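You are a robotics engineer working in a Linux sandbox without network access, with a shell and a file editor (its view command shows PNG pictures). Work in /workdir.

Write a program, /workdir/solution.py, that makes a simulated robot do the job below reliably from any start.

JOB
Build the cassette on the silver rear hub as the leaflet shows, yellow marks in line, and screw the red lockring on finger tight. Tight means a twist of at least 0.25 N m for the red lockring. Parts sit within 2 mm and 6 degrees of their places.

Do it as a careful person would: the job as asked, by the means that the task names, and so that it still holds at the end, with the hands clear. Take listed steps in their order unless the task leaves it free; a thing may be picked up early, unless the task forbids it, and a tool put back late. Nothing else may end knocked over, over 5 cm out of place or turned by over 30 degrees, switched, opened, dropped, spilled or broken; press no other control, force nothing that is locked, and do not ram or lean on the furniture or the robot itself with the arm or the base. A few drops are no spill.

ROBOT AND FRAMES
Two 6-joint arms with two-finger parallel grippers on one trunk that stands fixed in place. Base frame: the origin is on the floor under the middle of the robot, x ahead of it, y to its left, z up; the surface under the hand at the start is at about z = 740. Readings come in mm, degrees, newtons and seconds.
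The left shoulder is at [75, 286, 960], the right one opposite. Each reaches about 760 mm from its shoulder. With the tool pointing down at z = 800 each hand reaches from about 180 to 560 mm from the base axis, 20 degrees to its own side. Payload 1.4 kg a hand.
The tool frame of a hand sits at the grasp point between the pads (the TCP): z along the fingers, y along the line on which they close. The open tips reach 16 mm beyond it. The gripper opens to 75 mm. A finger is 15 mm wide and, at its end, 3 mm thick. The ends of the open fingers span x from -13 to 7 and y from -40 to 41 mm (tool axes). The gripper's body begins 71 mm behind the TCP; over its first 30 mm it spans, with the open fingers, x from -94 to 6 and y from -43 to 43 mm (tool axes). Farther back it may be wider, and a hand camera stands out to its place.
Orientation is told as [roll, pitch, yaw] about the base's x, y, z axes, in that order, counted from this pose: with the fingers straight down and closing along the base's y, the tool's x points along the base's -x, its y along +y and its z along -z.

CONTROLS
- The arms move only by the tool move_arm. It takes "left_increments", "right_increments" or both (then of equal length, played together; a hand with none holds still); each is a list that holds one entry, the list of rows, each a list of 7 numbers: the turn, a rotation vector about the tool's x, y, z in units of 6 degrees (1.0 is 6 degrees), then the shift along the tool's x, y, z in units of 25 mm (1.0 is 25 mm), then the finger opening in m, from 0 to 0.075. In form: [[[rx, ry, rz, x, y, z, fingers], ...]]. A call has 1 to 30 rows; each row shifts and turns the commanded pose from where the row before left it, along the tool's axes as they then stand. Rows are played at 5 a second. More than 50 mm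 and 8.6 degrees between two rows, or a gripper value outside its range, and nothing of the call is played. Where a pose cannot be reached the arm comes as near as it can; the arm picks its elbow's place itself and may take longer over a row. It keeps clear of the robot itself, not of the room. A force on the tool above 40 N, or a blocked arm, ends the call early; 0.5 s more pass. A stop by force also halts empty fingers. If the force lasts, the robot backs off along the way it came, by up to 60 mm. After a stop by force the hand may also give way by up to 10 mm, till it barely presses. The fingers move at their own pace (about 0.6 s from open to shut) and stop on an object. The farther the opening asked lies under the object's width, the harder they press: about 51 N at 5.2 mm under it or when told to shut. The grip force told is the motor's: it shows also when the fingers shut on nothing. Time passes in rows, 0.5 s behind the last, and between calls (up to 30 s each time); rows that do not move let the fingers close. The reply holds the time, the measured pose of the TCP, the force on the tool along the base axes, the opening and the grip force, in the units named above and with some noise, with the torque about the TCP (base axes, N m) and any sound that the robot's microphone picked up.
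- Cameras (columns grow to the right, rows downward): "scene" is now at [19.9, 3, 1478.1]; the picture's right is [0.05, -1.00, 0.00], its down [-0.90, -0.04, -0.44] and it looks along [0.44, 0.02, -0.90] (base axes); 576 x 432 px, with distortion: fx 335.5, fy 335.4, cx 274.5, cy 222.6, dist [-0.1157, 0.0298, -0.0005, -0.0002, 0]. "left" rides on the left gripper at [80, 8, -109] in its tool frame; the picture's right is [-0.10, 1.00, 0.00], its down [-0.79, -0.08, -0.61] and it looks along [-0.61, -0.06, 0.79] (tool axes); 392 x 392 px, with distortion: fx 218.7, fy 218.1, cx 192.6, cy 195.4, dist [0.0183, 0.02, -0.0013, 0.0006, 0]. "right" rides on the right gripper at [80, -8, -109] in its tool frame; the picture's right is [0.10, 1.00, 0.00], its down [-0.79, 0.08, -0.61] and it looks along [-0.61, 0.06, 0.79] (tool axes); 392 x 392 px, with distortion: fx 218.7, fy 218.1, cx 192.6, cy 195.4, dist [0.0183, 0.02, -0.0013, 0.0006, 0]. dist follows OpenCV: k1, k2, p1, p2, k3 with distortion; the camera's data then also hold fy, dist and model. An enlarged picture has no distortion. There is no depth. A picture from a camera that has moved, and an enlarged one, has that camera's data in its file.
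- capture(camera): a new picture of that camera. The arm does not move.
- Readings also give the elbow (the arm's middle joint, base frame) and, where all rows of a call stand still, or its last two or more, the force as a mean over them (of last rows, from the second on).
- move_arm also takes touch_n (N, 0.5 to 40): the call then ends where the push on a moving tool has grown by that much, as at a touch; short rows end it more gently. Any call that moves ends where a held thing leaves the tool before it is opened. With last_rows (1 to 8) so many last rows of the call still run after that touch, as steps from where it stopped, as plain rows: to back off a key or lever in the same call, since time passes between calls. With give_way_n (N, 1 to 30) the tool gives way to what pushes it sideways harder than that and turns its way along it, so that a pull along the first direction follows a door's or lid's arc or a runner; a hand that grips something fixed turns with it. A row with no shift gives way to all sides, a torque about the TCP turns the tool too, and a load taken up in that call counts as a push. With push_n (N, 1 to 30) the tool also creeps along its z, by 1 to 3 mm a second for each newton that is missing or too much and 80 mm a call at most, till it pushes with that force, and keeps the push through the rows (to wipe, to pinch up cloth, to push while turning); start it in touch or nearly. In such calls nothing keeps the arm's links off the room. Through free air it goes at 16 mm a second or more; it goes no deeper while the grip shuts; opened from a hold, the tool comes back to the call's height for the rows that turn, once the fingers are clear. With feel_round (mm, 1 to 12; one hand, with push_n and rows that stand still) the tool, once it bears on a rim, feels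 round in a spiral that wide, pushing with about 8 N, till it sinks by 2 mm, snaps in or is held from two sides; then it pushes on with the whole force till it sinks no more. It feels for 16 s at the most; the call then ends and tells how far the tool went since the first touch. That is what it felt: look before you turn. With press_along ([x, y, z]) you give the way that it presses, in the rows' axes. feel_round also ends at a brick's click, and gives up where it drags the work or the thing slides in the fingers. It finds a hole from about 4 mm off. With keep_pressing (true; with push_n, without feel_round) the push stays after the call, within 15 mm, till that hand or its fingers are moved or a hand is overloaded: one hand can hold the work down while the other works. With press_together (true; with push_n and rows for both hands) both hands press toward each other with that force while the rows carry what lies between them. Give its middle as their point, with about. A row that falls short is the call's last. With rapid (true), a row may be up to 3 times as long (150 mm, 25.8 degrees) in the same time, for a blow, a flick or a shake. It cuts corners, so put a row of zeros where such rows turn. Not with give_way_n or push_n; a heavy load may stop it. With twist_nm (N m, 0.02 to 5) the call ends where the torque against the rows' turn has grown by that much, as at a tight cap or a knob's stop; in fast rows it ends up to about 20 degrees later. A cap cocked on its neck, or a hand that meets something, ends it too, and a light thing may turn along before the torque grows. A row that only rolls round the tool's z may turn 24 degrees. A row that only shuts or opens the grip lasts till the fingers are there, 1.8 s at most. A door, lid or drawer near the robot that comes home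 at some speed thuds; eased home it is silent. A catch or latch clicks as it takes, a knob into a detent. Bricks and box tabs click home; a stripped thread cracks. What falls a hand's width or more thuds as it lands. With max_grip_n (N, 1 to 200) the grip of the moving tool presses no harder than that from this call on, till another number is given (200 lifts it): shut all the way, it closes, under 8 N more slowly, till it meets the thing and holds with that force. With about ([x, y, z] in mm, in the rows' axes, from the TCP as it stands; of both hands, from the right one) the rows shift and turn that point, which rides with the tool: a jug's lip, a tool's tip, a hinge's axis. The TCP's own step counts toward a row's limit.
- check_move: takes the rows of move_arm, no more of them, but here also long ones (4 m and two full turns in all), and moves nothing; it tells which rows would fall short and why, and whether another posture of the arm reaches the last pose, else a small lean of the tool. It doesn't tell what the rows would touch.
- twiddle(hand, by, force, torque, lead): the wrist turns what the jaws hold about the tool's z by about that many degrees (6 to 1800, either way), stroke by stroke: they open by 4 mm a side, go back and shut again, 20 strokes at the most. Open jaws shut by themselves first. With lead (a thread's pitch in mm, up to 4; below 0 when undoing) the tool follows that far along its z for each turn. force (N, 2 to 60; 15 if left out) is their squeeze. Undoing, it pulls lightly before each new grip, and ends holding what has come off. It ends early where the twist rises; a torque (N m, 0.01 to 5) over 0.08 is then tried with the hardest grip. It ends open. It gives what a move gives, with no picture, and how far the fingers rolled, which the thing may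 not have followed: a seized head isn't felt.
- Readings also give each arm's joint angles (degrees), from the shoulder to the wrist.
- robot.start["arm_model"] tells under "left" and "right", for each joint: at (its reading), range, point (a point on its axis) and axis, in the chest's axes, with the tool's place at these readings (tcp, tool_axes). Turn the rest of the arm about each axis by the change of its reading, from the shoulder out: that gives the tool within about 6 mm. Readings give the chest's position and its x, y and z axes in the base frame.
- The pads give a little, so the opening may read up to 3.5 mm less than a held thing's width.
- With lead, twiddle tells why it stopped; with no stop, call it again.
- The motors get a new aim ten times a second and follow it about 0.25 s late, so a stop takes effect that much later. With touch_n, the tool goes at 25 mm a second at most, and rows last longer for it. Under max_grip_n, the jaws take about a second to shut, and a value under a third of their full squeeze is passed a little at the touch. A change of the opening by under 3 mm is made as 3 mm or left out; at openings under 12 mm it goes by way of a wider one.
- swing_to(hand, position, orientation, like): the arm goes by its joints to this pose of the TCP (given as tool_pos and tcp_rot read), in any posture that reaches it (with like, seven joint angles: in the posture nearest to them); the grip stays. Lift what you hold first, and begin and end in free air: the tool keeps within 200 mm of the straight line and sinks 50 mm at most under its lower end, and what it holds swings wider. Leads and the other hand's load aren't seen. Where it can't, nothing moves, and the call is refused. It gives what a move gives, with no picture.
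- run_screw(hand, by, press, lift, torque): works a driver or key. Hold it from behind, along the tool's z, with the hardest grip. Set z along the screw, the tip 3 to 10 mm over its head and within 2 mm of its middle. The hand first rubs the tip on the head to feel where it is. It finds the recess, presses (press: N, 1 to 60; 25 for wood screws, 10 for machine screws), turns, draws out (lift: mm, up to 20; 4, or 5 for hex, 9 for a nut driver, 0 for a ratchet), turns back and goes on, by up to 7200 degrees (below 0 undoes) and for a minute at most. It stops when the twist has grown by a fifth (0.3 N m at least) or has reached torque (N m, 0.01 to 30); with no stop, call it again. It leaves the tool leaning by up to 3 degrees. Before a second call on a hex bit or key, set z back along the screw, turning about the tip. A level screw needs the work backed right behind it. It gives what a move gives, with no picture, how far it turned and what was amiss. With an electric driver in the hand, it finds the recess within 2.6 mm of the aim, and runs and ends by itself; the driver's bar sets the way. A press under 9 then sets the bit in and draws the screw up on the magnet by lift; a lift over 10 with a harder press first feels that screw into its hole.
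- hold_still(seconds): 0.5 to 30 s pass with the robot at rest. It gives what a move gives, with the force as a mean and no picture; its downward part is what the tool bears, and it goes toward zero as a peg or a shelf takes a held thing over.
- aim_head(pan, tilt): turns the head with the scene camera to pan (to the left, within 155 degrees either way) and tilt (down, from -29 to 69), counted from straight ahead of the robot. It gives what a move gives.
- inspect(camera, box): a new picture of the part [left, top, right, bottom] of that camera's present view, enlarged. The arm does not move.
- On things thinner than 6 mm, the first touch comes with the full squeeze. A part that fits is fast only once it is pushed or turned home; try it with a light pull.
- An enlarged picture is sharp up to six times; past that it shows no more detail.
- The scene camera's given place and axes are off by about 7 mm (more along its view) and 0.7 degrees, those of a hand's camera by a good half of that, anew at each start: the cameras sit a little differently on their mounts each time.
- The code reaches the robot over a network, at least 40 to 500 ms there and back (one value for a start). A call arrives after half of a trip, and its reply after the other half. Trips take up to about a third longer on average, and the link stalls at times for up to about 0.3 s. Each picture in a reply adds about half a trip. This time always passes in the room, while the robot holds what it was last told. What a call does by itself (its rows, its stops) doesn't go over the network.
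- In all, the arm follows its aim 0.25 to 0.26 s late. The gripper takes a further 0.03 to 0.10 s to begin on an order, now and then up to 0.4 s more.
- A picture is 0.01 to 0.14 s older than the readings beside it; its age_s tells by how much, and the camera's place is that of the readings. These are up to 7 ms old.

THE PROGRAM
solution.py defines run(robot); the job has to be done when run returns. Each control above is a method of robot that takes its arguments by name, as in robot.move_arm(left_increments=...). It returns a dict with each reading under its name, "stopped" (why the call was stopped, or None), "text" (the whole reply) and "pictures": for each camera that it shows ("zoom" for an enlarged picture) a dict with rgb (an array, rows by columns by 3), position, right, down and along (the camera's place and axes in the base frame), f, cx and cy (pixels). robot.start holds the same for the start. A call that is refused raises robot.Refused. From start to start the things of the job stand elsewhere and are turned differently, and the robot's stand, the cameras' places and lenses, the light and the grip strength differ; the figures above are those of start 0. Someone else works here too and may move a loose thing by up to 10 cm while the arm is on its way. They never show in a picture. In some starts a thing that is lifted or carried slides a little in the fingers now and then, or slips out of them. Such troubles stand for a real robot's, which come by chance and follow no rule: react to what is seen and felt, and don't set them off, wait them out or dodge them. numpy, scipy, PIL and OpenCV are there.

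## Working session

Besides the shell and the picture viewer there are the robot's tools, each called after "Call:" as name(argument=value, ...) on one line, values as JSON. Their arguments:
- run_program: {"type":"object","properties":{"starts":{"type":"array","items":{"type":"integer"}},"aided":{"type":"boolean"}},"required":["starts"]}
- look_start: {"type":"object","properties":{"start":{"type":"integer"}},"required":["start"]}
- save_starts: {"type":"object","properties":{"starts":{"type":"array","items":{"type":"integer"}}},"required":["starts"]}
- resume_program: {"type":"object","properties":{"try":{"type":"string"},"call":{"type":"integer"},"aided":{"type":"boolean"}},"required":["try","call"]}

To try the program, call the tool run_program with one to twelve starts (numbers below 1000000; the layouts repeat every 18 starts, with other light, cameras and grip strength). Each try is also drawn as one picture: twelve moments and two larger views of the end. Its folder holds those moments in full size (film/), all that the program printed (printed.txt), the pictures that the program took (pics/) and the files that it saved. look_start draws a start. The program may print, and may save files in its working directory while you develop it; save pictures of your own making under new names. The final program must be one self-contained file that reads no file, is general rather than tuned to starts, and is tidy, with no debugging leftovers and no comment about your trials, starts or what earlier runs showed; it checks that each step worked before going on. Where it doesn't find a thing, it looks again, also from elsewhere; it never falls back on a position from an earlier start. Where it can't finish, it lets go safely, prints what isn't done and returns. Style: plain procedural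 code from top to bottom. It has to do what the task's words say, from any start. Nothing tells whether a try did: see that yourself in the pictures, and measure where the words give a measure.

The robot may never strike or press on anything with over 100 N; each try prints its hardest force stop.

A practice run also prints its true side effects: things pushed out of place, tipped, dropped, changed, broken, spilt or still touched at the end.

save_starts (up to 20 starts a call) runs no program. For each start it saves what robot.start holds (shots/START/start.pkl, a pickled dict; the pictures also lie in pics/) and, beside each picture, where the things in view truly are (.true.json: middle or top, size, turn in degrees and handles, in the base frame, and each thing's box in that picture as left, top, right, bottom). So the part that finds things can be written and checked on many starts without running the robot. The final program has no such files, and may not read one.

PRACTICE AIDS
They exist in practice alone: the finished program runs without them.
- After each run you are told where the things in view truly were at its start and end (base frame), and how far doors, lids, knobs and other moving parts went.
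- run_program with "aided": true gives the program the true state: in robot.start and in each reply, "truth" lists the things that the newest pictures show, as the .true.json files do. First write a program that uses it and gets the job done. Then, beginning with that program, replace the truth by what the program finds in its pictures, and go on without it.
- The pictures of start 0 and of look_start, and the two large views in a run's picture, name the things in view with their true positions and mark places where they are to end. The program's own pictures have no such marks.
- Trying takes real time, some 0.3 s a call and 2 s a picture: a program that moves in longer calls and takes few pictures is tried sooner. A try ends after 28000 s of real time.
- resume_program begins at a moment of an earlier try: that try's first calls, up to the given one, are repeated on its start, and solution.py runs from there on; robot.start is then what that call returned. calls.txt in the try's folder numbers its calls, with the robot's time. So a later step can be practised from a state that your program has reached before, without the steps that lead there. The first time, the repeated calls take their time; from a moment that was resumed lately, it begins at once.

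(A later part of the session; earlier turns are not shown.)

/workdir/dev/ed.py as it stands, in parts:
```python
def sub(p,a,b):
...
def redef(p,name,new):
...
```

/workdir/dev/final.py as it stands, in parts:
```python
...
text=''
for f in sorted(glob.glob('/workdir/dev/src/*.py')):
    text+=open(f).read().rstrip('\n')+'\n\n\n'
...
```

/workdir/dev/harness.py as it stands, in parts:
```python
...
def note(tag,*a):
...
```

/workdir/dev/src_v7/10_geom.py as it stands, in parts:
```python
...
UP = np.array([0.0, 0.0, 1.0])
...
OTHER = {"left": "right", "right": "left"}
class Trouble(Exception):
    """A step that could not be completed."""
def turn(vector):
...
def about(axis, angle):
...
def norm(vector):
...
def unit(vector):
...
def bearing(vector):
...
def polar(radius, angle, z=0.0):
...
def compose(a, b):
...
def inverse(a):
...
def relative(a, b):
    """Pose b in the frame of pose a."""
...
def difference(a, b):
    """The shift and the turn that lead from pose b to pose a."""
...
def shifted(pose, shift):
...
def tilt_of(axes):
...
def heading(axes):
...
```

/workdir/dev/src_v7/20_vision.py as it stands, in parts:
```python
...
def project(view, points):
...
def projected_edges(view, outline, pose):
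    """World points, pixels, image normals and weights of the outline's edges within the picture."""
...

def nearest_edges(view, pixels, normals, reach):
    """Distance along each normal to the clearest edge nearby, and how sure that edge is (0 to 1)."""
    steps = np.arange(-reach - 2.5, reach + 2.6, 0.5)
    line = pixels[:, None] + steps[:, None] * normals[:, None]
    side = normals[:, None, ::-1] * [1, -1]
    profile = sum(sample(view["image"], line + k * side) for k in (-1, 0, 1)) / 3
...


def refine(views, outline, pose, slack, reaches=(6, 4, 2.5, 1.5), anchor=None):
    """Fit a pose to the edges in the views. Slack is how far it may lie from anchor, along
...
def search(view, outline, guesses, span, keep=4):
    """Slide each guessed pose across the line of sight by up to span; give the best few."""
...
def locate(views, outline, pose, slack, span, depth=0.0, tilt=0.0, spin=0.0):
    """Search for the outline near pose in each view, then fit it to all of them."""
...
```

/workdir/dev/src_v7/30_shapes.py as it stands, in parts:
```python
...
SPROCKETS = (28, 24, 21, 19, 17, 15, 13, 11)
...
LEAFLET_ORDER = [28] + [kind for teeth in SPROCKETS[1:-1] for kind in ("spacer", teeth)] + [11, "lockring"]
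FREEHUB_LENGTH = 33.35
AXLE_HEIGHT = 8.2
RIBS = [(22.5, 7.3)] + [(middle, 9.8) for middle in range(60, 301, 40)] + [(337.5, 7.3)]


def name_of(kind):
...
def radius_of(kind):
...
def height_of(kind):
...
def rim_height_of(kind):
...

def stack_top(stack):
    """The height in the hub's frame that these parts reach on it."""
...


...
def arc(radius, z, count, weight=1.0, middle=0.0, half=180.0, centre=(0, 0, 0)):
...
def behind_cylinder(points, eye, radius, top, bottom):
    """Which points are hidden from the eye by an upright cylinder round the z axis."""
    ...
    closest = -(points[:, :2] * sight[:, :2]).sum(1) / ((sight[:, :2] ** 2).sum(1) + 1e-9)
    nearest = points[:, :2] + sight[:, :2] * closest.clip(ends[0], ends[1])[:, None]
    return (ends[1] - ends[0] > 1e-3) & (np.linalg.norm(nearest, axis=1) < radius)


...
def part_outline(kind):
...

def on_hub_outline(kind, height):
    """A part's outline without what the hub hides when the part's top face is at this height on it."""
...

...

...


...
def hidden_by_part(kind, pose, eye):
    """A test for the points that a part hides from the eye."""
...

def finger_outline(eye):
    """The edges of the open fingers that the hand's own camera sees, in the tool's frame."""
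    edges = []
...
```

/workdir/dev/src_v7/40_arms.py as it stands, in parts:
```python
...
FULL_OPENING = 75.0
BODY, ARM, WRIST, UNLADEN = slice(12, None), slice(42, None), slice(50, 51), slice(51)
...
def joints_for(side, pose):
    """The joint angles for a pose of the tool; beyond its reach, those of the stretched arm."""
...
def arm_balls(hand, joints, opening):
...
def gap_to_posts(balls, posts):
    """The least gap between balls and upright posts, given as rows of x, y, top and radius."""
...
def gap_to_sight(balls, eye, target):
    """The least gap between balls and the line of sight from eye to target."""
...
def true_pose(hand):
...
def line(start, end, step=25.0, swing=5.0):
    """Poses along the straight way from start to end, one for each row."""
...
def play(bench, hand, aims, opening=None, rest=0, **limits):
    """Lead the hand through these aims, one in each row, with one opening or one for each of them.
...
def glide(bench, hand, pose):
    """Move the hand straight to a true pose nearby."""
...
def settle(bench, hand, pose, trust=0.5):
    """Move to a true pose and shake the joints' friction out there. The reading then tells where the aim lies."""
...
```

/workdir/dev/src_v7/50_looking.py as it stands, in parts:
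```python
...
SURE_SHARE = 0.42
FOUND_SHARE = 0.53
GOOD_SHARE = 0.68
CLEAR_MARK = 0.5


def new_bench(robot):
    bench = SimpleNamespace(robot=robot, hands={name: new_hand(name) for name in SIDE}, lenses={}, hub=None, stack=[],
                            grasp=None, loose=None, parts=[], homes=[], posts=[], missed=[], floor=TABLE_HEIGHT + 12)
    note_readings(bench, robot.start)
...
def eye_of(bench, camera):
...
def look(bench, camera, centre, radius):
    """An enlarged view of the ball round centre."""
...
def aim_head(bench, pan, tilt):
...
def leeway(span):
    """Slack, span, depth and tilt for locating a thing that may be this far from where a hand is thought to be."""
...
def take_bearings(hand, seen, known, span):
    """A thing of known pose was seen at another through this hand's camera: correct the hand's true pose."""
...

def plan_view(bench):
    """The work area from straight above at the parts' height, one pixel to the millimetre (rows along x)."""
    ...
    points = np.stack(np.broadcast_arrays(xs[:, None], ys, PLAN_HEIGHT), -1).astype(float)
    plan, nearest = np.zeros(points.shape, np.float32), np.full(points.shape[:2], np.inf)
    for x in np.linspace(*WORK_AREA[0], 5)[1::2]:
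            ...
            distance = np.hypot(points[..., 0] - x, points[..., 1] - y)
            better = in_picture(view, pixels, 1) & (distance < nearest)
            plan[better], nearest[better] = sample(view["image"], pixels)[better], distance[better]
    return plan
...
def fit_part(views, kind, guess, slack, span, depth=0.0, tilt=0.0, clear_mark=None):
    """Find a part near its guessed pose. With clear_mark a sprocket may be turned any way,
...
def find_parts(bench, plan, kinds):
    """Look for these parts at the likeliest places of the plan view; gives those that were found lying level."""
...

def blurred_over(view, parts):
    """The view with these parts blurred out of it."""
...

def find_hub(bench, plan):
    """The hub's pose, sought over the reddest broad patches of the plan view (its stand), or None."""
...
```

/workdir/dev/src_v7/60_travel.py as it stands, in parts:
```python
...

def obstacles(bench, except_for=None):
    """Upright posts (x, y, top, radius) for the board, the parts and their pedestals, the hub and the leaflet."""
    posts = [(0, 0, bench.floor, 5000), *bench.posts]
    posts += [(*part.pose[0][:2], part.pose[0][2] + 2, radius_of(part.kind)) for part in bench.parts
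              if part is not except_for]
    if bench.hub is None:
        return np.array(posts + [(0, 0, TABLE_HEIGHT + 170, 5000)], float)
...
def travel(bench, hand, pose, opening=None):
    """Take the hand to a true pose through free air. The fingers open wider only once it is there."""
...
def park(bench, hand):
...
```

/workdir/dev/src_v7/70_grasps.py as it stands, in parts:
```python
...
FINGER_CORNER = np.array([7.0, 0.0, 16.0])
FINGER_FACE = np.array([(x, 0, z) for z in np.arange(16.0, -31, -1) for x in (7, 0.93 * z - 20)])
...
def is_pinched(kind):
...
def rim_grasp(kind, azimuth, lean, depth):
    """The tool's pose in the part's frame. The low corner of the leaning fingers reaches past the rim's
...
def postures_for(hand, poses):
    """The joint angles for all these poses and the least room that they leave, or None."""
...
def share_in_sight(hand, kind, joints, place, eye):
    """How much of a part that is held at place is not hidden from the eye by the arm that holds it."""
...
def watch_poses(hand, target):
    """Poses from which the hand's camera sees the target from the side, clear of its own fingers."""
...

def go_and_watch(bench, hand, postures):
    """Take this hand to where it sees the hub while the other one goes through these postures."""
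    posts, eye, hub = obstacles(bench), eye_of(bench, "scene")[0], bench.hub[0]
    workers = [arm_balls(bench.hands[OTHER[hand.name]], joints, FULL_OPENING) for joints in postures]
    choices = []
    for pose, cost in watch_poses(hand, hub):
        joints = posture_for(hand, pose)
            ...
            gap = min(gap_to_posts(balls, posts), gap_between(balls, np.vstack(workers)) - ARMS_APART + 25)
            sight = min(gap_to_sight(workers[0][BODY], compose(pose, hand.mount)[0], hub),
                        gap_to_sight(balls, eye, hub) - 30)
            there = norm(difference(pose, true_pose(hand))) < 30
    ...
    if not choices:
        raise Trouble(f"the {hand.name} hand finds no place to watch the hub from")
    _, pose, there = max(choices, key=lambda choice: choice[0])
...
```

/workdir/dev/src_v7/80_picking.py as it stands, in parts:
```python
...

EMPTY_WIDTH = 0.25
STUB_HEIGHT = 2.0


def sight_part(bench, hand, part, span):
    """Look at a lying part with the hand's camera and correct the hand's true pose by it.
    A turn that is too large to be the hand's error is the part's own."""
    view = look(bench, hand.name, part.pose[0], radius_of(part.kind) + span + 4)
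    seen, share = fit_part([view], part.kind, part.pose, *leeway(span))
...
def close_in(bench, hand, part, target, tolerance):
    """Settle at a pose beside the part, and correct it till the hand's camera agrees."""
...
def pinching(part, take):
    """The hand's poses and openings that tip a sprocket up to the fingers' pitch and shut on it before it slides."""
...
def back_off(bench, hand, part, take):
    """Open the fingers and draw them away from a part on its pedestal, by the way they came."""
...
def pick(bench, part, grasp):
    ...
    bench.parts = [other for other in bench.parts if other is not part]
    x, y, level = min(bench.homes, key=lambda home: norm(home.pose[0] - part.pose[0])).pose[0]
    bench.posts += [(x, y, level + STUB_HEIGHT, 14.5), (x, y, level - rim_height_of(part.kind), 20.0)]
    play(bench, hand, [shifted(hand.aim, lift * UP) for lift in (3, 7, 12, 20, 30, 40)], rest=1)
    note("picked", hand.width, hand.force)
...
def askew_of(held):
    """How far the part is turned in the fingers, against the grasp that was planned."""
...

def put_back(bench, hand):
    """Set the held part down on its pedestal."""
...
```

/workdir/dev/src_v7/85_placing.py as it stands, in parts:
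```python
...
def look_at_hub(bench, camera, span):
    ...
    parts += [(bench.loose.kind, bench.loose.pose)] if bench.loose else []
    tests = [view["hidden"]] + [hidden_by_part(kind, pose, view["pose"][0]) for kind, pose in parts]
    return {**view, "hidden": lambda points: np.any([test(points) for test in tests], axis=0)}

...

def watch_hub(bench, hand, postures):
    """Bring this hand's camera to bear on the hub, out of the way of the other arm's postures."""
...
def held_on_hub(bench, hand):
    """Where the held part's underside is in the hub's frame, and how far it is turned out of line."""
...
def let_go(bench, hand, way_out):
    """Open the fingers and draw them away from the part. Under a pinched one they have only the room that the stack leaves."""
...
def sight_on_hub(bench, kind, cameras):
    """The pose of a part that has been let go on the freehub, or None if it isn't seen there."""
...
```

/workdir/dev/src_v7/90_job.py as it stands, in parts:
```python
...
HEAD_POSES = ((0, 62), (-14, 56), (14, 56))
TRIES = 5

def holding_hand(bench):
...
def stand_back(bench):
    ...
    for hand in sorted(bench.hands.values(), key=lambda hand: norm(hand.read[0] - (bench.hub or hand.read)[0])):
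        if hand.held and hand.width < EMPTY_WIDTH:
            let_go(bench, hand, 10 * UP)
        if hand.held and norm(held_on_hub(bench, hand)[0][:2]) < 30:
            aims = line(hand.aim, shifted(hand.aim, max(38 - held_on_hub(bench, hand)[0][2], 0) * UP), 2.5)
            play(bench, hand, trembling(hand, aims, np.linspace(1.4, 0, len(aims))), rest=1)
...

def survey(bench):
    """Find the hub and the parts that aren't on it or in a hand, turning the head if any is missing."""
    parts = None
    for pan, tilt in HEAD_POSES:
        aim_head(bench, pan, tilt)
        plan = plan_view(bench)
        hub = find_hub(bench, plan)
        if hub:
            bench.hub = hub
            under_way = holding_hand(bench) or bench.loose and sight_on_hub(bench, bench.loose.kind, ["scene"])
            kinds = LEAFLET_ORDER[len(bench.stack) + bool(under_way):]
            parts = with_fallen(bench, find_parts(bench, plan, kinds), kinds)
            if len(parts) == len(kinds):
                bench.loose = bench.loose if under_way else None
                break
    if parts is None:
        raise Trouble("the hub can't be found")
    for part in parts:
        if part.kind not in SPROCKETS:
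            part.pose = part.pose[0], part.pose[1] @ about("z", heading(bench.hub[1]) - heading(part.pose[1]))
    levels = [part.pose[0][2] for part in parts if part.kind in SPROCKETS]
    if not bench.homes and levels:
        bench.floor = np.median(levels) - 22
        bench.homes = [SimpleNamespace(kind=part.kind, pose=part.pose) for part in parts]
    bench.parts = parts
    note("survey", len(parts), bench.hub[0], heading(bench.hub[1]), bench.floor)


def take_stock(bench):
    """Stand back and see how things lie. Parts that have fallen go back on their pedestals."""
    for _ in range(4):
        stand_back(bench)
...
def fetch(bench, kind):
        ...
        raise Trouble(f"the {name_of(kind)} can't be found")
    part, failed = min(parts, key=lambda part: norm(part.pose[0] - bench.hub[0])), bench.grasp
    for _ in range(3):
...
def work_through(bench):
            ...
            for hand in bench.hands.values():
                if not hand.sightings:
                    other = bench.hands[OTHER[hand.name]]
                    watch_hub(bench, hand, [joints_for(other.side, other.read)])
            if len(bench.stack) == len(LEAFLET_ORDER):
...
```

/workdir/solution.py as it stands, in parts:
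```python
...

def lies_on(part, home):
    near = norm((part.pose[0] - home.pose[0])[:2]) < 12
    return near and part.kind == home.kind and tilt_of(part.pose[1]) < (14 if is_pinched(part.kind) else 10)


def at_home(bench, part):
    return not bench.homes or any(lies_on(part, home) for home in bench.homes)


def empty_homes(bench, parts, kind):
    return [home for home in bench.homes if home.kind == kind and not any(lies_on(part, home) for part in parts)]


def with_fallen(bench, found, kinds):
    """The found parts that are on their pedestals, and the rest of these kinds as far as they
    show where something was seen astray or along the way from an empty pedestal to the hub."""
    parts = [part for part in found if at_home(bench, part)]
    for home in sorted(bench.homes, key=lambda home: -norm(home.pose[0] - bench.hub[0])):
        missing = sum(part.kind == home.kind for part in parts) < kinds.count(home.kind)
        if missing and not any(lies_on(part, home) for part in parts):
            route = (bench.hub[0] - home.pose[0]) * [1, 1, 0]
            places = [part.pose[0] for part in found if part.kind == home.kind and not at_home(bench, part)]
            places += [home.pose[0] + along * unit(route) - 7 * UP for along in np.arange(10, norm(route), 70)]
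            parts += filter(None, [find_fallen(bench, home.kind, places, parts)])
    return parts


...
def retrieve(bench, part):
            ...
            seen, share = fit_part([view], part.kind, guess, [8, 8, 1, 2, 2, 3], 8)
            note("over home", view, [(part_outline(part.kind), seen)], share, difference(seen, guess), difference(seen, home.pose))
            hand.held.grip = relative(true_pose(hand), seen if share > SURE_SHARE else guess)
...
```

View /workdir/pics/a.png

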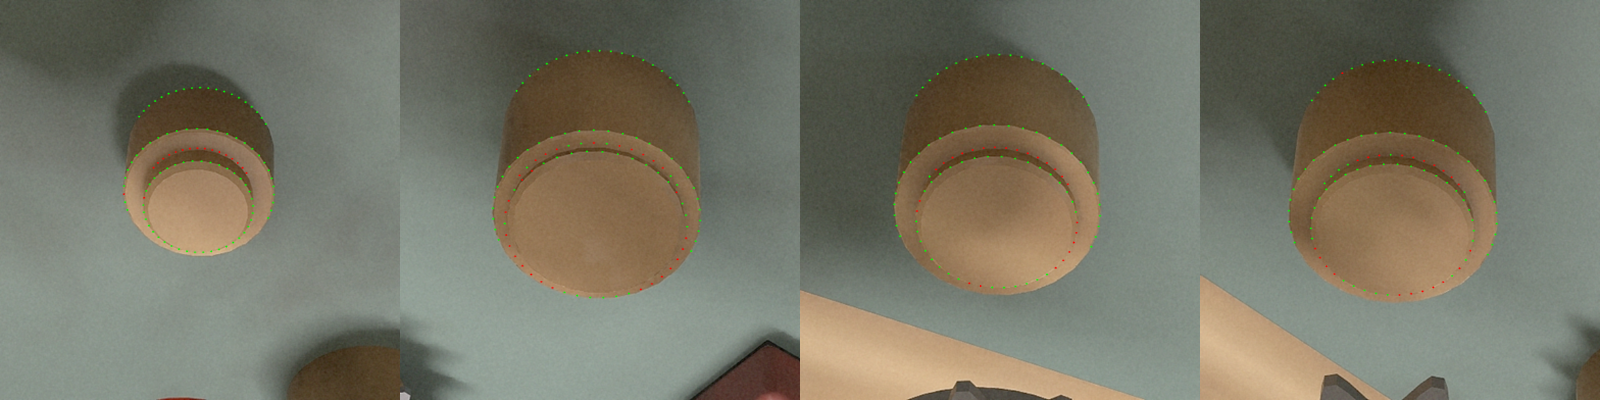

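```bash
cd /workdir/dev; cat ed.py; cat > /tmp/e1.py <<'EOF'
import sys; sys.path.insert(0,'/workdir/dev')
from ed import *
S,L,T,G,P,F,PL,J=['src/'+n for n in ('30_shapes.py','50_looking.py','60_travel.py','70_grasps.py','80_picking.py','82_fallen.py','85_placing.py','90_job.py')]
sub(S,'AXLE_HEIGHT = 8.2\n','AXLE_HEIGHT = 8.2\nSTUB_HEIGHT = 3.8\n')
sub(S,'def stack_top(stack):','''def pedestal_of(kind):
    """The radius and the height of the pedestal that such a part lies on, and the radius of the stub in its bore."""
    return {"spacer": (19.5, 21.8, 17.0), "lockring": (14.4, 11.5, 10.4)}.get(kind, (19.5, 19.6, 15.2))


def stack_top(stack):''')
sub(S,'def on_hub_outline(kind, height):','''def pedestal_outline(kind):
    """An empty pedestal, in the frame of the part that belongs on it."""
    (radius, height, stub), seat = pedestal_of(kind), -height_of(kind)

    def outline(eye):
        near = bearing(eye)
        return np.vstack([arc(stub, seat + (3.5 if kind == "lockring" else 2.3), 24, 0.7, near, 90),
                          arc(radius, seat, 44, 1.0, near, 125), arc(radius, seat - height, 20, 1.0, near, 60)])

    return outline


def on_hub_outline(kind, height):''')
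sub(S,'def finger_outline(eye):','''def hidden_by_post(post, eye):
    """A test for the points that an upright post (x, y, top, radius) hides from the eye."""
    foot = np.r_[post[:2], 0]
    return lambda points: behind_cylinder(points - foot, eye - foot, post[3], post[2] - 4, 0)


def finger_outline(eye):''')
V='src/20_vision.py'
sub(V,'def nearest_edges(view','''def hiding(view, tests):
    """The view with these further tests for points that are hidden in it."""
    return {**view, "hidden": lambda points: np.any([test(points) for test in [view["hidden"], *tests]], axis=0)}


def visible_share(view, outline, pose):
    return projected_edges(view, outline, pose)[3].sum() / outline((view["pose"][0] - pose[0]) @ pose[1])[:, 6].sum()


def facing(eye, pose):
    """How squarely the eye looks at the top face of a thing: 1 from straight above, 0 edge on."""
    return float(unit(eye - pose[0]) @ pose[1][:, 2])


def nearest_edges(view''')
sub(PL,'''    tests = [view["hidden"]] + [hidden_by_part(kind, pose, view["pose"][0]) for kind, pose in parts]
    return {**view, "hidden": lambda points: np.any([test(points) for test in tests], axis=0)}''','''    return hiding(view, [hidden_by_part(kind, pose, view["pose"][0]) for kind, pose in parts])''')
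sub(L,'grasp=None, loose=None, parts=[], homes=[], posts=[], missed=[], floor','grasp=None, loose=None, parts=[], homes=[], missed=[], floor')
s=open(L).read(); a=s.index('def blurred_over'); b=s.index('def find_hub'); open(L,'w').write(s[:a]+s[b:])
sub(L,'CLEAR_MARK = 0.5\n','CLEAR_MARK = 0.5\nEDGE_ON = 0.15\n')
sub(L,'def plan_view(bench):','''def bearings_from_pedestal(bench, hand, home, part, span):
    """Correct the hand's true pose by a pedestal, if enough of that shows beside the part. Tells whether it did."""
    outline = pedestal_outline(home.kind)
    view = look(bench, hand.name, home.pose[0] - 10 * UP, 30 + span)
    view = hiding(view, [hidden_by_part(part.kind, part.pose, view["pose"][0])] if part else [])
    if visible_share(view, outline, home.pose) < 0.45:
        return False
    seen, share = locate([view], outline, home.pose, *leeway(span))
    note("pedestal", view, [(outline, seen)], share, visible_share(view, outline, seen), difference(seen, home.pose))
    found = share > FOUND_SHARE and visible_share(view, outline, seen) > 0.45
    if found:
        take_bearings(hand, seen, home.pose, span)
    return found


def plan_view(bench):''')
sub(L,'def find_hub(bench, plan):','''def lies_on(part, home):
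    return part.kind == home.kind and norm((part.pose[0] - home.pose[0])[:2]) < 12 and tilt_of(part.pose[1]) < 14


def at_home(bench, part):
    return not bench.homes or any(lies_on(part, home) for home in bench.homes)


def empty_homes(bench):
    return [home for home in bench.homes if not any(lies_on(part, home) for part in bench.parts)]


def nearest(things, place):
    return min(things, key=lambda thing: norm(thing.pose[0] - place))


def rise_of(part):
    """How far the high side of a tipped part's rim lies over its middle."""
    return radius_of(part.kind) * norm(part.pose[1][2, :2])


def lowest_of(part):
    return part.pose[0][2] - rise_of(part) - height_of(part.kind) * part.pose[1][2, 2]


def find_hub(bench, plan):''')
sub(L,'''    plan, nearest = np.zeros(points.shape, np.float32), np.full(points.shape[:2], np.inf)''','''    plan, closest = np.zeros(points.shape, np.float32), np.full(points.shape[:2], np.inf)''')
sub(L,'(distance < nearest)','(distance < closest)')
sub(L,'plan[better], nearest[better]','plan[better], closest[better]')
sub(S,'''    nearest = points[:, :2] + sight[:, :2] * closest.clip(ends[0], ends[1])[:, None]
    return (ends[1] - ends[0] > 1e-3) & (np.linalg.norm(nearest, axis=1) < radius)''','''    passing = points[:, :2] + sight[:, :2] * closest.clip(ends[0], ends[1])[:, None]
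    return (ends[1] - ends[0] > 1e-3) & (np.linalg.norm(passing, axis=1) < radius)''')
sub(T,'''def obstacles(bench, except_for=None):
    """Upright posts (x, y, top, radius) for the board, the parts and their pedestals, the hub and the leaflet."""
    posts = [(0, 0, bench.floor, 5000), *bench.posts]
    posts += [(*part.pose[0][:2], part.pose[0][2] + 2, radius_of(part.kind)) for part in bench.parts
              if part is not except_for]
''','''def part_posts(parts):
    return [(*part.pose[0][:2], part.pose[0][2] + rise_of(part) + 2, radius_of(part.kind)) for part in parts]


def pedestal_posts(bench):
    posts = []
    for home in empty_homes(bench):
        (x, y, seat), (radius, _, stub) = home.pose[0] - height_of(home.kind) * UP, pedestal_of(home.kind)
        posts += [(x, y, seat + STUB_HEIGHT, stub), (x, y, seat, radius)]
    return posts


def obstacles(bench, except_for=None):
    """Upright posts (x, y, top, radius) for the board, the parts, the empty pedestals, the hub and the leaflet."""
    posts = [(0, 0, bench.floor, 5000)] + part_posts(part for part in bench.parts if part is not except_for) + pedestal_posts(bench)
''')
sub(G,'''def go_and_watch(bench, hand, postures):
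    """Take this hand to where it sees the hub while the other one goes through these postures."""
    posts, eye, hub = obstacles(bench), eye_of(bench, "scene")[0], bench.hub[0]
    workers = [arm_balls(bench.hands[OTHER[hand.name]], joints, FULL_OPENING) for joints in postures]
    choices = []
    for pose, cost in watch_poses(hand, hub):''','''def go_and_watch(bench, hand, target, postures=None):
    """Take this hand to where it sees the target while the other one stands still or goes through these postures."""
    posts, eye, other = obstacles(bench), eye_of(bench, "scene")[0], bench.hands[OTHER[hand.name]]
    workers = [arm_balls(other, joints, FULL_OPENING) for joints in postures or [joints_for(other.side, other.read)]]
    choices = []
    for pose, cost in watch_poses(hand, target):''')
sub(G,'''            sight = min(gap_to_sight(workers[0][BODY], compose(pose, hand.mount)[0], hub),
                        gap_to_sight(balls, eye, hub) - 30)''','''            sight = min(gap_to_sight(workers[0][BODY], compose(pose, hand.mount)[0], target),
                        gap_to_sight(balls, eye, target) - 30)''')
sub(G,'finds no place to watch the hub from','finds no place to watch from')
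sub(PL,'''def watch_hub(bench, hand, postures):''','def watch_hub(bench, hand, postures=None):')
sub(PL,'go_and_watch(bench, hand, postures)','go_and_watch(bench, hand, bench.hub[0], postures)')
sub(J,'''                if not hand.sightings:
                    other = bench.hands[OTHER[hand.name]]
                    watch_hub(bench, hand, [joints_for(other.side, other.read)])''','''                if not hand.sightings:
                    watch_hub(bench, hand)''')
sub(P,'EMPTY_WIDTH = 0.25\nSTUB_HEIGHT = 2.0\n','EMPTY_WIDTH = 0.25\n')
sub(P,'''    """Look at a lying part with the hand's camera and correct the hand's true pose by it.
    A turn that is too large to be the hand's error is the part's own."""
''','''    """Look at a lying part with the hand's camera and correct the hand's true pose by it, or by its pedestal
    if the part shows edge on. A turn that is too large to be the hand's error is the part's own."""
    if facing(eye_of(bench, hand.name)[0], part.pose) < EDGE_ON:
        bearings_from_pedestal(bench, hand, nearest(bench.homes, part.pose[0]), part, span)
        return
''')
sub(P,'''    x, y, level = min(bench.homes, key=lambda home: norm(home.pose[0] - part.pose[0])).pose[0]
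    bench.posts += [(x, y, level + STUB_HEIGHT, 14.5), (x, y, level - rim_height_of(part.kind), 20.0)]
''','')
s=open(P).read(); a=s.index('def put_back'); open(P,'w').write(s[:a].rstrip('\n')+'\n')
EOF
python3 /tmp/e1.py
cat > src/81_setting.py <<'EOF'
# ---------------------------------------------------------------- setting a part down on its pedestal


def sight_over_home(bench, hand, home, span):
    """Find the held part in the hand, and correct the hand's true pose by the pedestal or else by the scene camera."""
    kind = hand.held.kind
    part = SimpleNamespace(kind=kind, pose=compose(true_pose(hand), hand.held.grip))
    view = look(bench, hand.name, part.pose[0], radius_of(kind) + span + 4)
    seen, share = fit_part([view], kind, part.pose, *leeway(span))
    note("in hand", view, [(part_outline(kind), seen)], share, difference(seen, part.pose))
    if share > SURE_SHARE and facing(view["pose"][0], part.pose) > EDGE_ON:
        part.pose, hand.held.grip = seen, relative(true_pose(hand), seen)
    if not bearings_from_pedestal(bench, hand, home, part, span):
        view = look(bench, "scene", part.pose[0], radius_of(kind) + span + 8)
        seen, share = fit_part([view], kind, part.pose, [span, span, 1, 1, 1, 1], span)
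        note("over home", view, [(part_outline(kind), seen)], share, visible_share(view, part_outline(kind), seen), difference(seen, part.pose))
        if share > SURE_SHARE and visible_share(view, part_outline(kind), seen) > 0.3:
            hand.shift = hand.shift + seen[0] - part.pose[0]


def set_down(bench, hand, home, tip, bore_finger=None):
    """Bring a part that is held by its edges onto its pedestal, as low as its tip or a finger in its bore allows."""
    def over_home(lift):
        place, axes = compose((home.pose[0], home.pose[1] @ tip), inverse(hand.held.grip))
        rise = 1 + pedestal_of(home.kind)[0] * norm(tip[2, :2])
        if bore_finger is not None:
            rise = home.pose[0][2] - height_of(home.kind) + STUB_HEIGHT - (place + axes @ bore_finger)[2]
        return place + (lift + rise) * UP, axes

    travel(bench, hand, over_home(40))
    sight_over_home(bench, hand, home, 14)
    for lift in (22, 7) + (7, 0, 0) * 4:
        settle(bench, hand, over_home(lift))
        sight_over_home(bench, hand, home, 4)
        note("set down", lift, difference(true_pose(hand), over_home(0)))
        if not lift and norm((over_home(0)[0] - true_pose(hand)[0])[:2]) < 1.0:
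            return


def put_back(bench, hand):
    """Set the part that was picked up down on its pedestal again."""
    held = hand.held
    part = SimpleNamespace(kind=held.kind, pose=(held.home[0], held.home[1] @ about("z", askew_of(held) - held.grasp.askew)))
    if is_pinched(held.kind):
        take = relative(part.pose, compose(held.home, held.grasp.take))
        lifted = pinching(part, take)[0][-1]
        travel(bench, hand, shifted(lifted, 40 * UP))
        hand.shift, hand.twist = held.bearings
        for lift in (7, 7, 7, 0):
            settle(bench, hand, shifted(lifted, lift * UP))
    else:
        part.pose = nearest(bench.homes, part.pose[0]).pose[0], about("z", heading(part.pose[1]))
        set_down(bench, hand, part, np.eye(3))
        take = inverse(held.grip)
    hand.held = None
    bench.parts.append(part)
    back_off(bench, hand, part, take)
EOF
cat > src/82_fallen.py <<'EOF'
# ---------------------------------------------------------------- finding a fallen part

TIPS = np.arange(-54, 55, 4.5)


def blurred_over(view, posts):
    """The view with the tops of these posts blurred out of it."""
    image, mask = view["image"], np.zeros(view["image"].shape[:2], np.float32)
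    for *top, radius in posts:
        rim = project(view, top + polar(radius + 3, np.arange(0, 360, 15), -2))
        cv2.fillConvexPoly(mask, rim.clip(-1e4, 1e4).round().astype(np.int32), 1.0)
    mask = cv2.GaussianBlur(mask, (0, 0), 2)[..., None]
    return {**view, "image": image + mask * (cv2.GaussianBlur(image, (0, 0), 15) - image)}


def fit_tipped(bench, camera, kind, place):
    """Find a part that may be tipped any way, up to 50 mm from place. Gives its pose, the share matched and the view.
    A fit that is seen nearly edge on or is mostly hidden proves nothing."""
    outline, eye, pedestals = part_outline(kind), eye_of(bench, camera)[0], pedestal_posts(bench)
    covers = [hidden_by_post(post, eye) for post in part_posts(bench.parts) + pedestals if norm((post[:3] - place)[:2]) < 200]

    def proven(view, pose, share):
        return share * (facing(eye, pose) > 2 * EDGE_ON and visible_share(view, outline, pose) > 0.5)

    spins = [about("z", spin) for spin in (np.arange(0, 360 / kind, 3.5) if kind in SPROCKETS else [0])]
    tipped = [(place, turn([a, b, 0]) @ spin) for a, b, spin in product(TIPS, TIPS, spins) if np.hypot(a, b) < 56]
    flat = [(np.r_[place[:2], bench.floor + height_of(kind)], spin) for spin in spins]
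    view = blurred_over(look(bench, camera, place, radius_of(kind) + 55), part_posts(bench.parts))
    starts = search(view, outline, [pose for pose in tipped if facing(eye, pose) > 2 * EDGE_ON], 50, 10)
    starts += search(blurred_over(view, pedestals), outline, flat, 50, 2)
    view = hiding(view, covers)
    fits = [refine([view], outline, start, [10] * 6, (6, 4, 4, 2.5, 1.5)) for start in starts]
    guess, _ = max(fits, key=lambda fit: proven(view, *fit), default=(flat[0], 0))
    view = hiding(look(bench, camera, guess[0], radius_of(kind) + 15), covers)
    pose, share = fit_part([view], kind, guess, [10] * 6, 6, 12, 6, -np.inf)
    note("tipped", view, [(outline, pose)], share, proven(view, pose, share), pose[0], tilt_of(pose[1]))
    return pose, proven(view, pose, share), view


def find_fallen(bench, camera, kind, places):
    """Search round these places for a part that has fallen, and add it to the parts. Tells whether it was found.
    One that seems to reach about down to the board does, which tells its distance better than its size."""
    fits = []
    for place in places:
        fits.append(fit_tipped(bench, camera, kind, place))
        if fits[-1][1] > GOOD_SHARE:
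            break
    pose, share, view = max(fits, key=lambda fit: fit[1])
    part, sight = SimpleNamespace(kind=kind, pose=pose, view=view), pose[0] - view["pose"][0]
    if not at_home(bench, part) and lowest_of(part) < bench.floor + 12:
        part.pose = shifted(pose, sight * (bench.floor - lowest_of(part)) / sight[2])
    found = share > (FOUND_SHARE if kind in SPROCKETS else GOOD_SHARE)
    bench.parts += [part] * found
    return found


def homes_to_search(bench, kinds):
    """The empty pedestals of those kinds of which a part is missing, farthest from the hub first."""
    for home in sorted(empty_homes(bench), key=lambda home: -norm(home.pose[0] - bench.hub[0])):
        if sum(part.kind == home.kind for part in bench.parts) < kinds.count(home.kind):
            yield home


def search_from_head(bench, kinds, strays):
    """Look for the missing parts where something was seen astray, and along the way from their pedestals to the hub."""
    for home in homes_to_search(bench, kinds):
        route = (bench.hub[0] - home.pose[0]) * [1, 1, 0]
        places = [part.pose[0] for part in strays if part.kind == home.kind]
        places += [home.pose[0] + along * unit(route) - 7 * UP for along in np.arange(10, norm(route), 70)]
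        find_fallen(bench, "scene", home.kind, places)


def search_from_hands(bench, kinds):
    """Look for the missing parts at their pedestals from one side and then from the other."""
    for hand in bench.hands.values():
        for home in homes_to_search(bench, kinds):
            with suppress(Trouble):
                go_and_watch(bench, hand, home.pose[0])
                bearings_from_pedestal(bench, hand, home, None, 20)
                find_fallen(bench, hand.name, home.kind, [home.pose[0] - 7 * UP])
        park(bench, hand)
EOF
cat > src/83_retrieving.py <<'EOF'
# ---------------------------------------------------------------- getting a fallen part back
# Nothing gets under a part that lies on the board. It is taken from above, across its rim or by
# its wall with one finger in the bore, and set on its pedestal again.

FALLEN_DEPTH = 2.5
FLATTEST_LEAN = 42
MOTOR_REACH = 55.0
FINGER_THICKNESS = 2.6 + 0.18 * (FINGER_CORNER[2] - FINGER_FACE[:, 2])


def fallen_grasps(kind):
    """Ways to take a fallen part: the tool's pose in its frame, the width gripped, the tip of the finger that is in
    the bore, and how the part is tipped over its pedestal. A hand on the wall may dip its outer finger deeper."""
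    bore, rim = 16.5 if kind == "spacer" else 15.5, radius_of(kind)
    ways = [] if kind == "lockring" else list(product((1, -1), (0, 12), range(0, FLATTEST_LEAN + 1, 6)))
    ways += [(0, 0, lean) for lean in range(0, 67, 6) if 2 * rim + 8 < FULL_OPENING]
    for azimuth, (side, dip, lean) in product(range(0, 360, 10), ways):
        width = (rim - bore) * np.cos(np.radians(dip)) if side else 2 * rim
        place, axes = rim_grasp(kind, azimuth, lean, FALLEN_DEPTH)
        rolled = turn(polar(side * dip, azimuth))
        take = polar(-side * bore, azimuth + 90) + rolled @ (place + polar(-side * width / 2, azimuth + 90)), rolled @ axes
        yield SimpleNamespace(take=take, width=width, opening=width + 9, tip=turn(polar(max(lean - FLATTEST_LEAN, 0), azimuth + 90)),
                              bore_finger=FINGER_CORNER + [0, side * width / 2, 0] if side else None,
                              score=0.12 * dip - 0.2 * lean - (20 if kind == "spacer" else 8) * abs(side))


def hold_on_edge(kind, grasp, pose, posts, margin):
    """How far the fingers reach down past the part's top face before one comes to rest on something within margin."""
    spans = np.full_like(FINGER_THICKNESS, grasp.width / 2), grasp.opening / 2 + FINGER_THICKNESS
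    fingers = np.vstack([FINGER_FACE + np.outer(span, [0, side, 0]) for side in (1, -1) for span in spans]) @ pose[1].T + pose[0]
    over = np.linalg.norm(fingers[:, None, :2] - posts[:, :2], axis=2) < posts[:, 3] + margin
    return rim_height_of(kind) + FALLEN_DEPTH - ((posts[:, 2] - fingers[:, 2:]) * over).max()


def plan_retrieval(bench, part, home):
    """The grasp that leaves the most room where the part lies and over its pedestal, and is unlike those that missed."""
    posts, eye, grasps = obstacles(bench, part), eye_of(bench, "scene")[0], []
    posts[0, 2] = min(lowest_of(part), bench.floor + 3)
    near = posts[np.linalg.norm(posts[:, :2] - part.pose[0][:2], axis=1) < posts[:, 3] + radius_of(part.kind) + 60]
    for hand in bench.hands.values():
        for grasp in fallen_grasps(part.kind):
            places = part.pose, (home.pose[0], home.pose[1] @ grasp.tip)
            poses = [shifted(compose(place, grasp.take), lift * UP) for place in places for lift in (0, 60)]
            found = postures_for(hand, poses)
            if not found:
                continue
            balls = [arm_balls(hand, joints, grasp.opening) for joints in found[0][::2]]
            gap = min(min(gap_to_posts(arm[BODY], posts), gap_to_posts(arm[WRIST], posts) - MOTOR_REACH) for arm in balls)
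            holds = np.clip([hold_on_edge(part.kind, grasp, poses[0], near, margin) for margin in (0.5, 3.0)], -6, 3.5)
            again = sum(norm(difference(poses[0], missed)) < 25 for missed in bench.missed)
            grasp.score += (0.5 * min(found[1], 14) + 0.5 * min(gap, 20) + holds @ [4, 1.5] - 10 * again
                            + 4 * share_in_sight(hand, part.kind, found[0][2], home.pose[0], eye))
            grasp.hand = hand
            grasp.info = np.array([found[1], gap, *holds, grasp.bore_finger is not None, grasp.take[1][2, 1] * 57, tilt_of(grasp.tip)])  # note
            if gap > 1:
                grasps.append(grasp)
    if not grasps:
        raise Trouble(f"neither hand can get at the fallen {name_of(part.kind)}")
    return max(grasps, key=lambda grasp: grasp.score)


def sight_fallen(bench, hand, part, span):
    """Let the hand's camera tell how a fallen part lies: together with the view that it was found in,
    if a pedestal shows where the hand truly is."""
    known = bearings_from_pedestal(bench, hand, nearest(empty_homes(bench), part.pose[0]), part, span)
    view = look(bench, hand.name, part.pose[0], radius_of(part.kind) + span + 4)
    edge_on = facing(view["pose"][0], part.pose) < 2 * EDGE_ON
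    if known or not edge_on:
        views = [view] + [part.view] * edge_on
        seen, share = fit_part(views, part.kind, part.pose, [span] * 3 + [8] * 3, span, span / 2, 8, CLEAR_MARK)
        note("fallen", views, [(part_outline(part.kind), seen)], share, difference(seen, part.pose))
        if share < SURE_SHARE:
            raise Trouble(f"the fallen {name_of(part.kind)} can't be made out")
        part.pose = seen


def come_to_fallen(bench, part, home):
    """Bring a hand over a fallen part, planning anew as its camera sees better how that lies. Gives the grasp."""
    for span in (16, 8, 8):
        grasp = plan_retrieval(bench, part, home)
        hand, waiting = grasp.hand, shifted(compose(part.pose, grasp.take), (35 + rise_of(part)) * UP)
        if norm(difference(waiting, true_pose(hand))) < 15 and hand.opening == grasp.opening:
            break
        note("RETRIEVE", part.kind, hand.name, grasp.info, tilt_of(-grasp.take[1]))
        park(bench, bench.hands[OTHER[hand.name]])
        travel(bench, hand, waiting, grasp.opening)
        sight_fallen(bench, hand, part, span)
    return grasp


def take_fallen(bench, part, grasp):
    """Sink the fingers past the part's edges, as far as what lies under it allows, and shut them."""
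    hand, target, normal = grasp.hand, compose(part.pose, grasp.take), part.pose[1][:, 2]
    try:
        close_in(bench, hand, part, shifted(target, 9 * normal), 2.0)
        for sinking in (0, 1.5, 3):
            settle(bench, hand, shifted(target, -sinking * normal))
            sight_part(bench, hand, part, 4)
            note("sunk", difference(target, true_pose(hand)))
            if (true_pose(hand)[0] - target[0]) @ normal < 1.5:
                break
        place, axes = relative(true_pose(hand), part.pose)
        play(bench, hand, [], 0.0, rest=5, max_grip_n=200)
        note("fallen grip", hand.width, grasp.width)
        if not max(grasp.width - 9, EMPTY_WIDTH) < hand.width < grasp.width + 2:
            raise Trouble(f"the fingers missed the fallen {name_of(part.kind)}")
    except Trouble:
        bench.missed.append(target)
        play(bench, hand, [], grasp.opening, rest=3)
        glide(bench, hand, shifted(target, 40 * UP))
        raise
    hand.held = SimpleNamespace(kind=part.kind, grip=(np.array([place[0], inverse(grasp.take)[0][1], place[2]]), axes))
    bench.parts = [other for other in bench.parts if other is not part]


def way_from_under(part, others):
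    """The shift in its own plane that draws a fallen part out from under the others."""
    shift = np.zeros(3)
    for other in others:
        away = part.pose[1] @ ((part.pose[0] - other.pose[0]) @ part.pose[1] * [1, 1, 0])
        overlap = radius_of(part.kind) + radius_of(other.kind) + 5 - norm(away)
        if overlap > 0 and part.pose[0][2] - radius_of(part.kind) * unit(away)[2] < other.pose[0][2] - 4:
            shift += overlap * unit(away)
    return shift


def retrieve(bench, part):
    """Set a fallen part on its pedestal. If that fails on the way, lower the part before letting it go."""
    home = nearest([home for home in empty_homes(bench) if home.kind == part.kind], part.pose[0])
    grasp = come_to_fallen(bench, part, home)
    hand = grasp.hand
    take_fallen(bench, part, grasp)
    try:
        drawn = shifted(hand.aim, way_from_under(part, bench.parts) + 2 * UP)
        play(bench, hand, line(hand.aim, drawn, 3) + line(drawn, shifted(drawn, 55 * UP), 6), rest=1)
        set_down(bench, hand, home, grasp.tip, grasp.bore_finger)
    except Trouble:
        height = compose(true_pose(hand), hand.held.grip)[0][2] - home.pose[0][2] - 10
        if hand.width > EMPTY_WIDTH and height > 0:
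            glide(bench, hand, shifted(true_pose(hand), -height * UP))
        raise
    finally:
        hand.held = None
        play(bench, hand, [], grasp.opening, rest=3)
        glide(bench, hand, shifted(true_pose(hand), 40 * UP))
EOF
cat > /tmp/e2.py <<'EOF'
import sys; sys.path.insert(0,'/workdir/dev')
from ed import *
J='src/90_job.py'
sub(J,'TRIES = 5','TRIES = 8')
sub(J,'''        if hand.held and hand.width < EMPTY_WIDTH:
            let_go(bench, hand, 10 * UP)
        if hand.held and norm(held_on_hub(bench, hand)[0][:2]) < 30:
''','''        at_hub = hand.held and norm(held_on_hub(bench, hand)[0][:2]) < 30
        if hand.held and hand.width < EMPTY_WIDTH:
            let_go(bench, hand, 10 * UP)
            bench.loose = bench.loose if at_hub else None
        elif at_hub:
''')
redef(J,'survey','''def survey(bench):
    """Find the hub and the parts that aren't on it or in a hand. If any is missing, turn the head and then use the hands' cameras."""
    kinds = None
    for pan, tilt in HEAD_POSES:
        aim_head(bench, pan, tilt)
        plan = plan_view(bench)
        hub = find_hub(bench, plan)
        if hub:
            bench.hub = hub
            under_way = holding_hand(bench) or bench.loose and sight_on_hub(bench, bench.loose.kind, ["scene"])
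            kinds = LEAFLET_ORDER[len(bench.stack) + bool(under_way):]
            found = find_parts(bench, plan, kinds)
            bench.parts = [part for part in found if at_home(bench, part)]
            search_from_head(bench, kinds, [part for part in found if not at_home(bench, part)])
            if len(bench.parts) == len(kinds):
                break
    if kinds is None:
        raise Trouble("the hub can't be found")
    if not holding_hand(bench):
        search_from_hands(bench, kinds)
    if len(bench.parts) == len(kinds) and not under_way:
        bench.loose = None
    for part in bench.parts:
        if part.kind not in SPROCKETS:
            part.pose = part.pose[0], part.pose[1] @ about("z", heading(bench.hub[1]) - heading(part.pose[1]))
    levels = [part.pose[0][2] for part in bench.parts if part.kind in SPROCKETS]
    if not bench.homes and levels:
        bench.floor = np.median(levels) - 22
        bench.homes = [SimpleNamespace(kind=part.kind, pose=part.pose) for part in bench.parts]
    note("survey", len(bench.parts), bench.hub[0], heading(bench.hub[1]), bench.floor)
''')
sub(J,'part, failed = min(parts, key=lambda part: norm(part.pose[0] - bench.hub[0])), bench.grasp','part, failed = nearest(parts, bench.hub[0]), bench.grasp')
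EOF
python3 /tmp/e2.py; cd ..; python3 dev/final.py /tmp/s.py; python3 dev/lint.py /tmp/s.py
```

```text
def sub(p,a,b):
    p='/workdir/dev/'+p; s=open(p).read(); assert s.count(a)==1,(p,s.count(a),a); open(p,'w').write(s.replace(a,b))
def redef(p,name,new):
    import re
    p='/workdir/dev/'+p; s=open(p).read()
    m=re.search(r'^def '+name+r'\(.*?(?=^\S|\Z)',s.replace('\ndef '+name+'(','\ndef '+name+'('),re.S|re.M) if 0 else None
    i=s.index('def '+name+'(') if s.startswith('def '+name+'(') else s.index('\ndef '+name+'(')+1
    m=re.compile(r'\n(?=[^\s])').search(s,i); j=m.start()+1 if m else len(s)
    tail='\n\n\n' if m else '\n'
    open(p,'w').write(s[:i]+(new.strip('\n')+tail if new.strip() else '')+s[j:])
2228 lines
unused local finger_outline {'eye'}
unused local pick {None}
unused local take_fallen {None}
unused local retrieve {None}
unused ['run']
```

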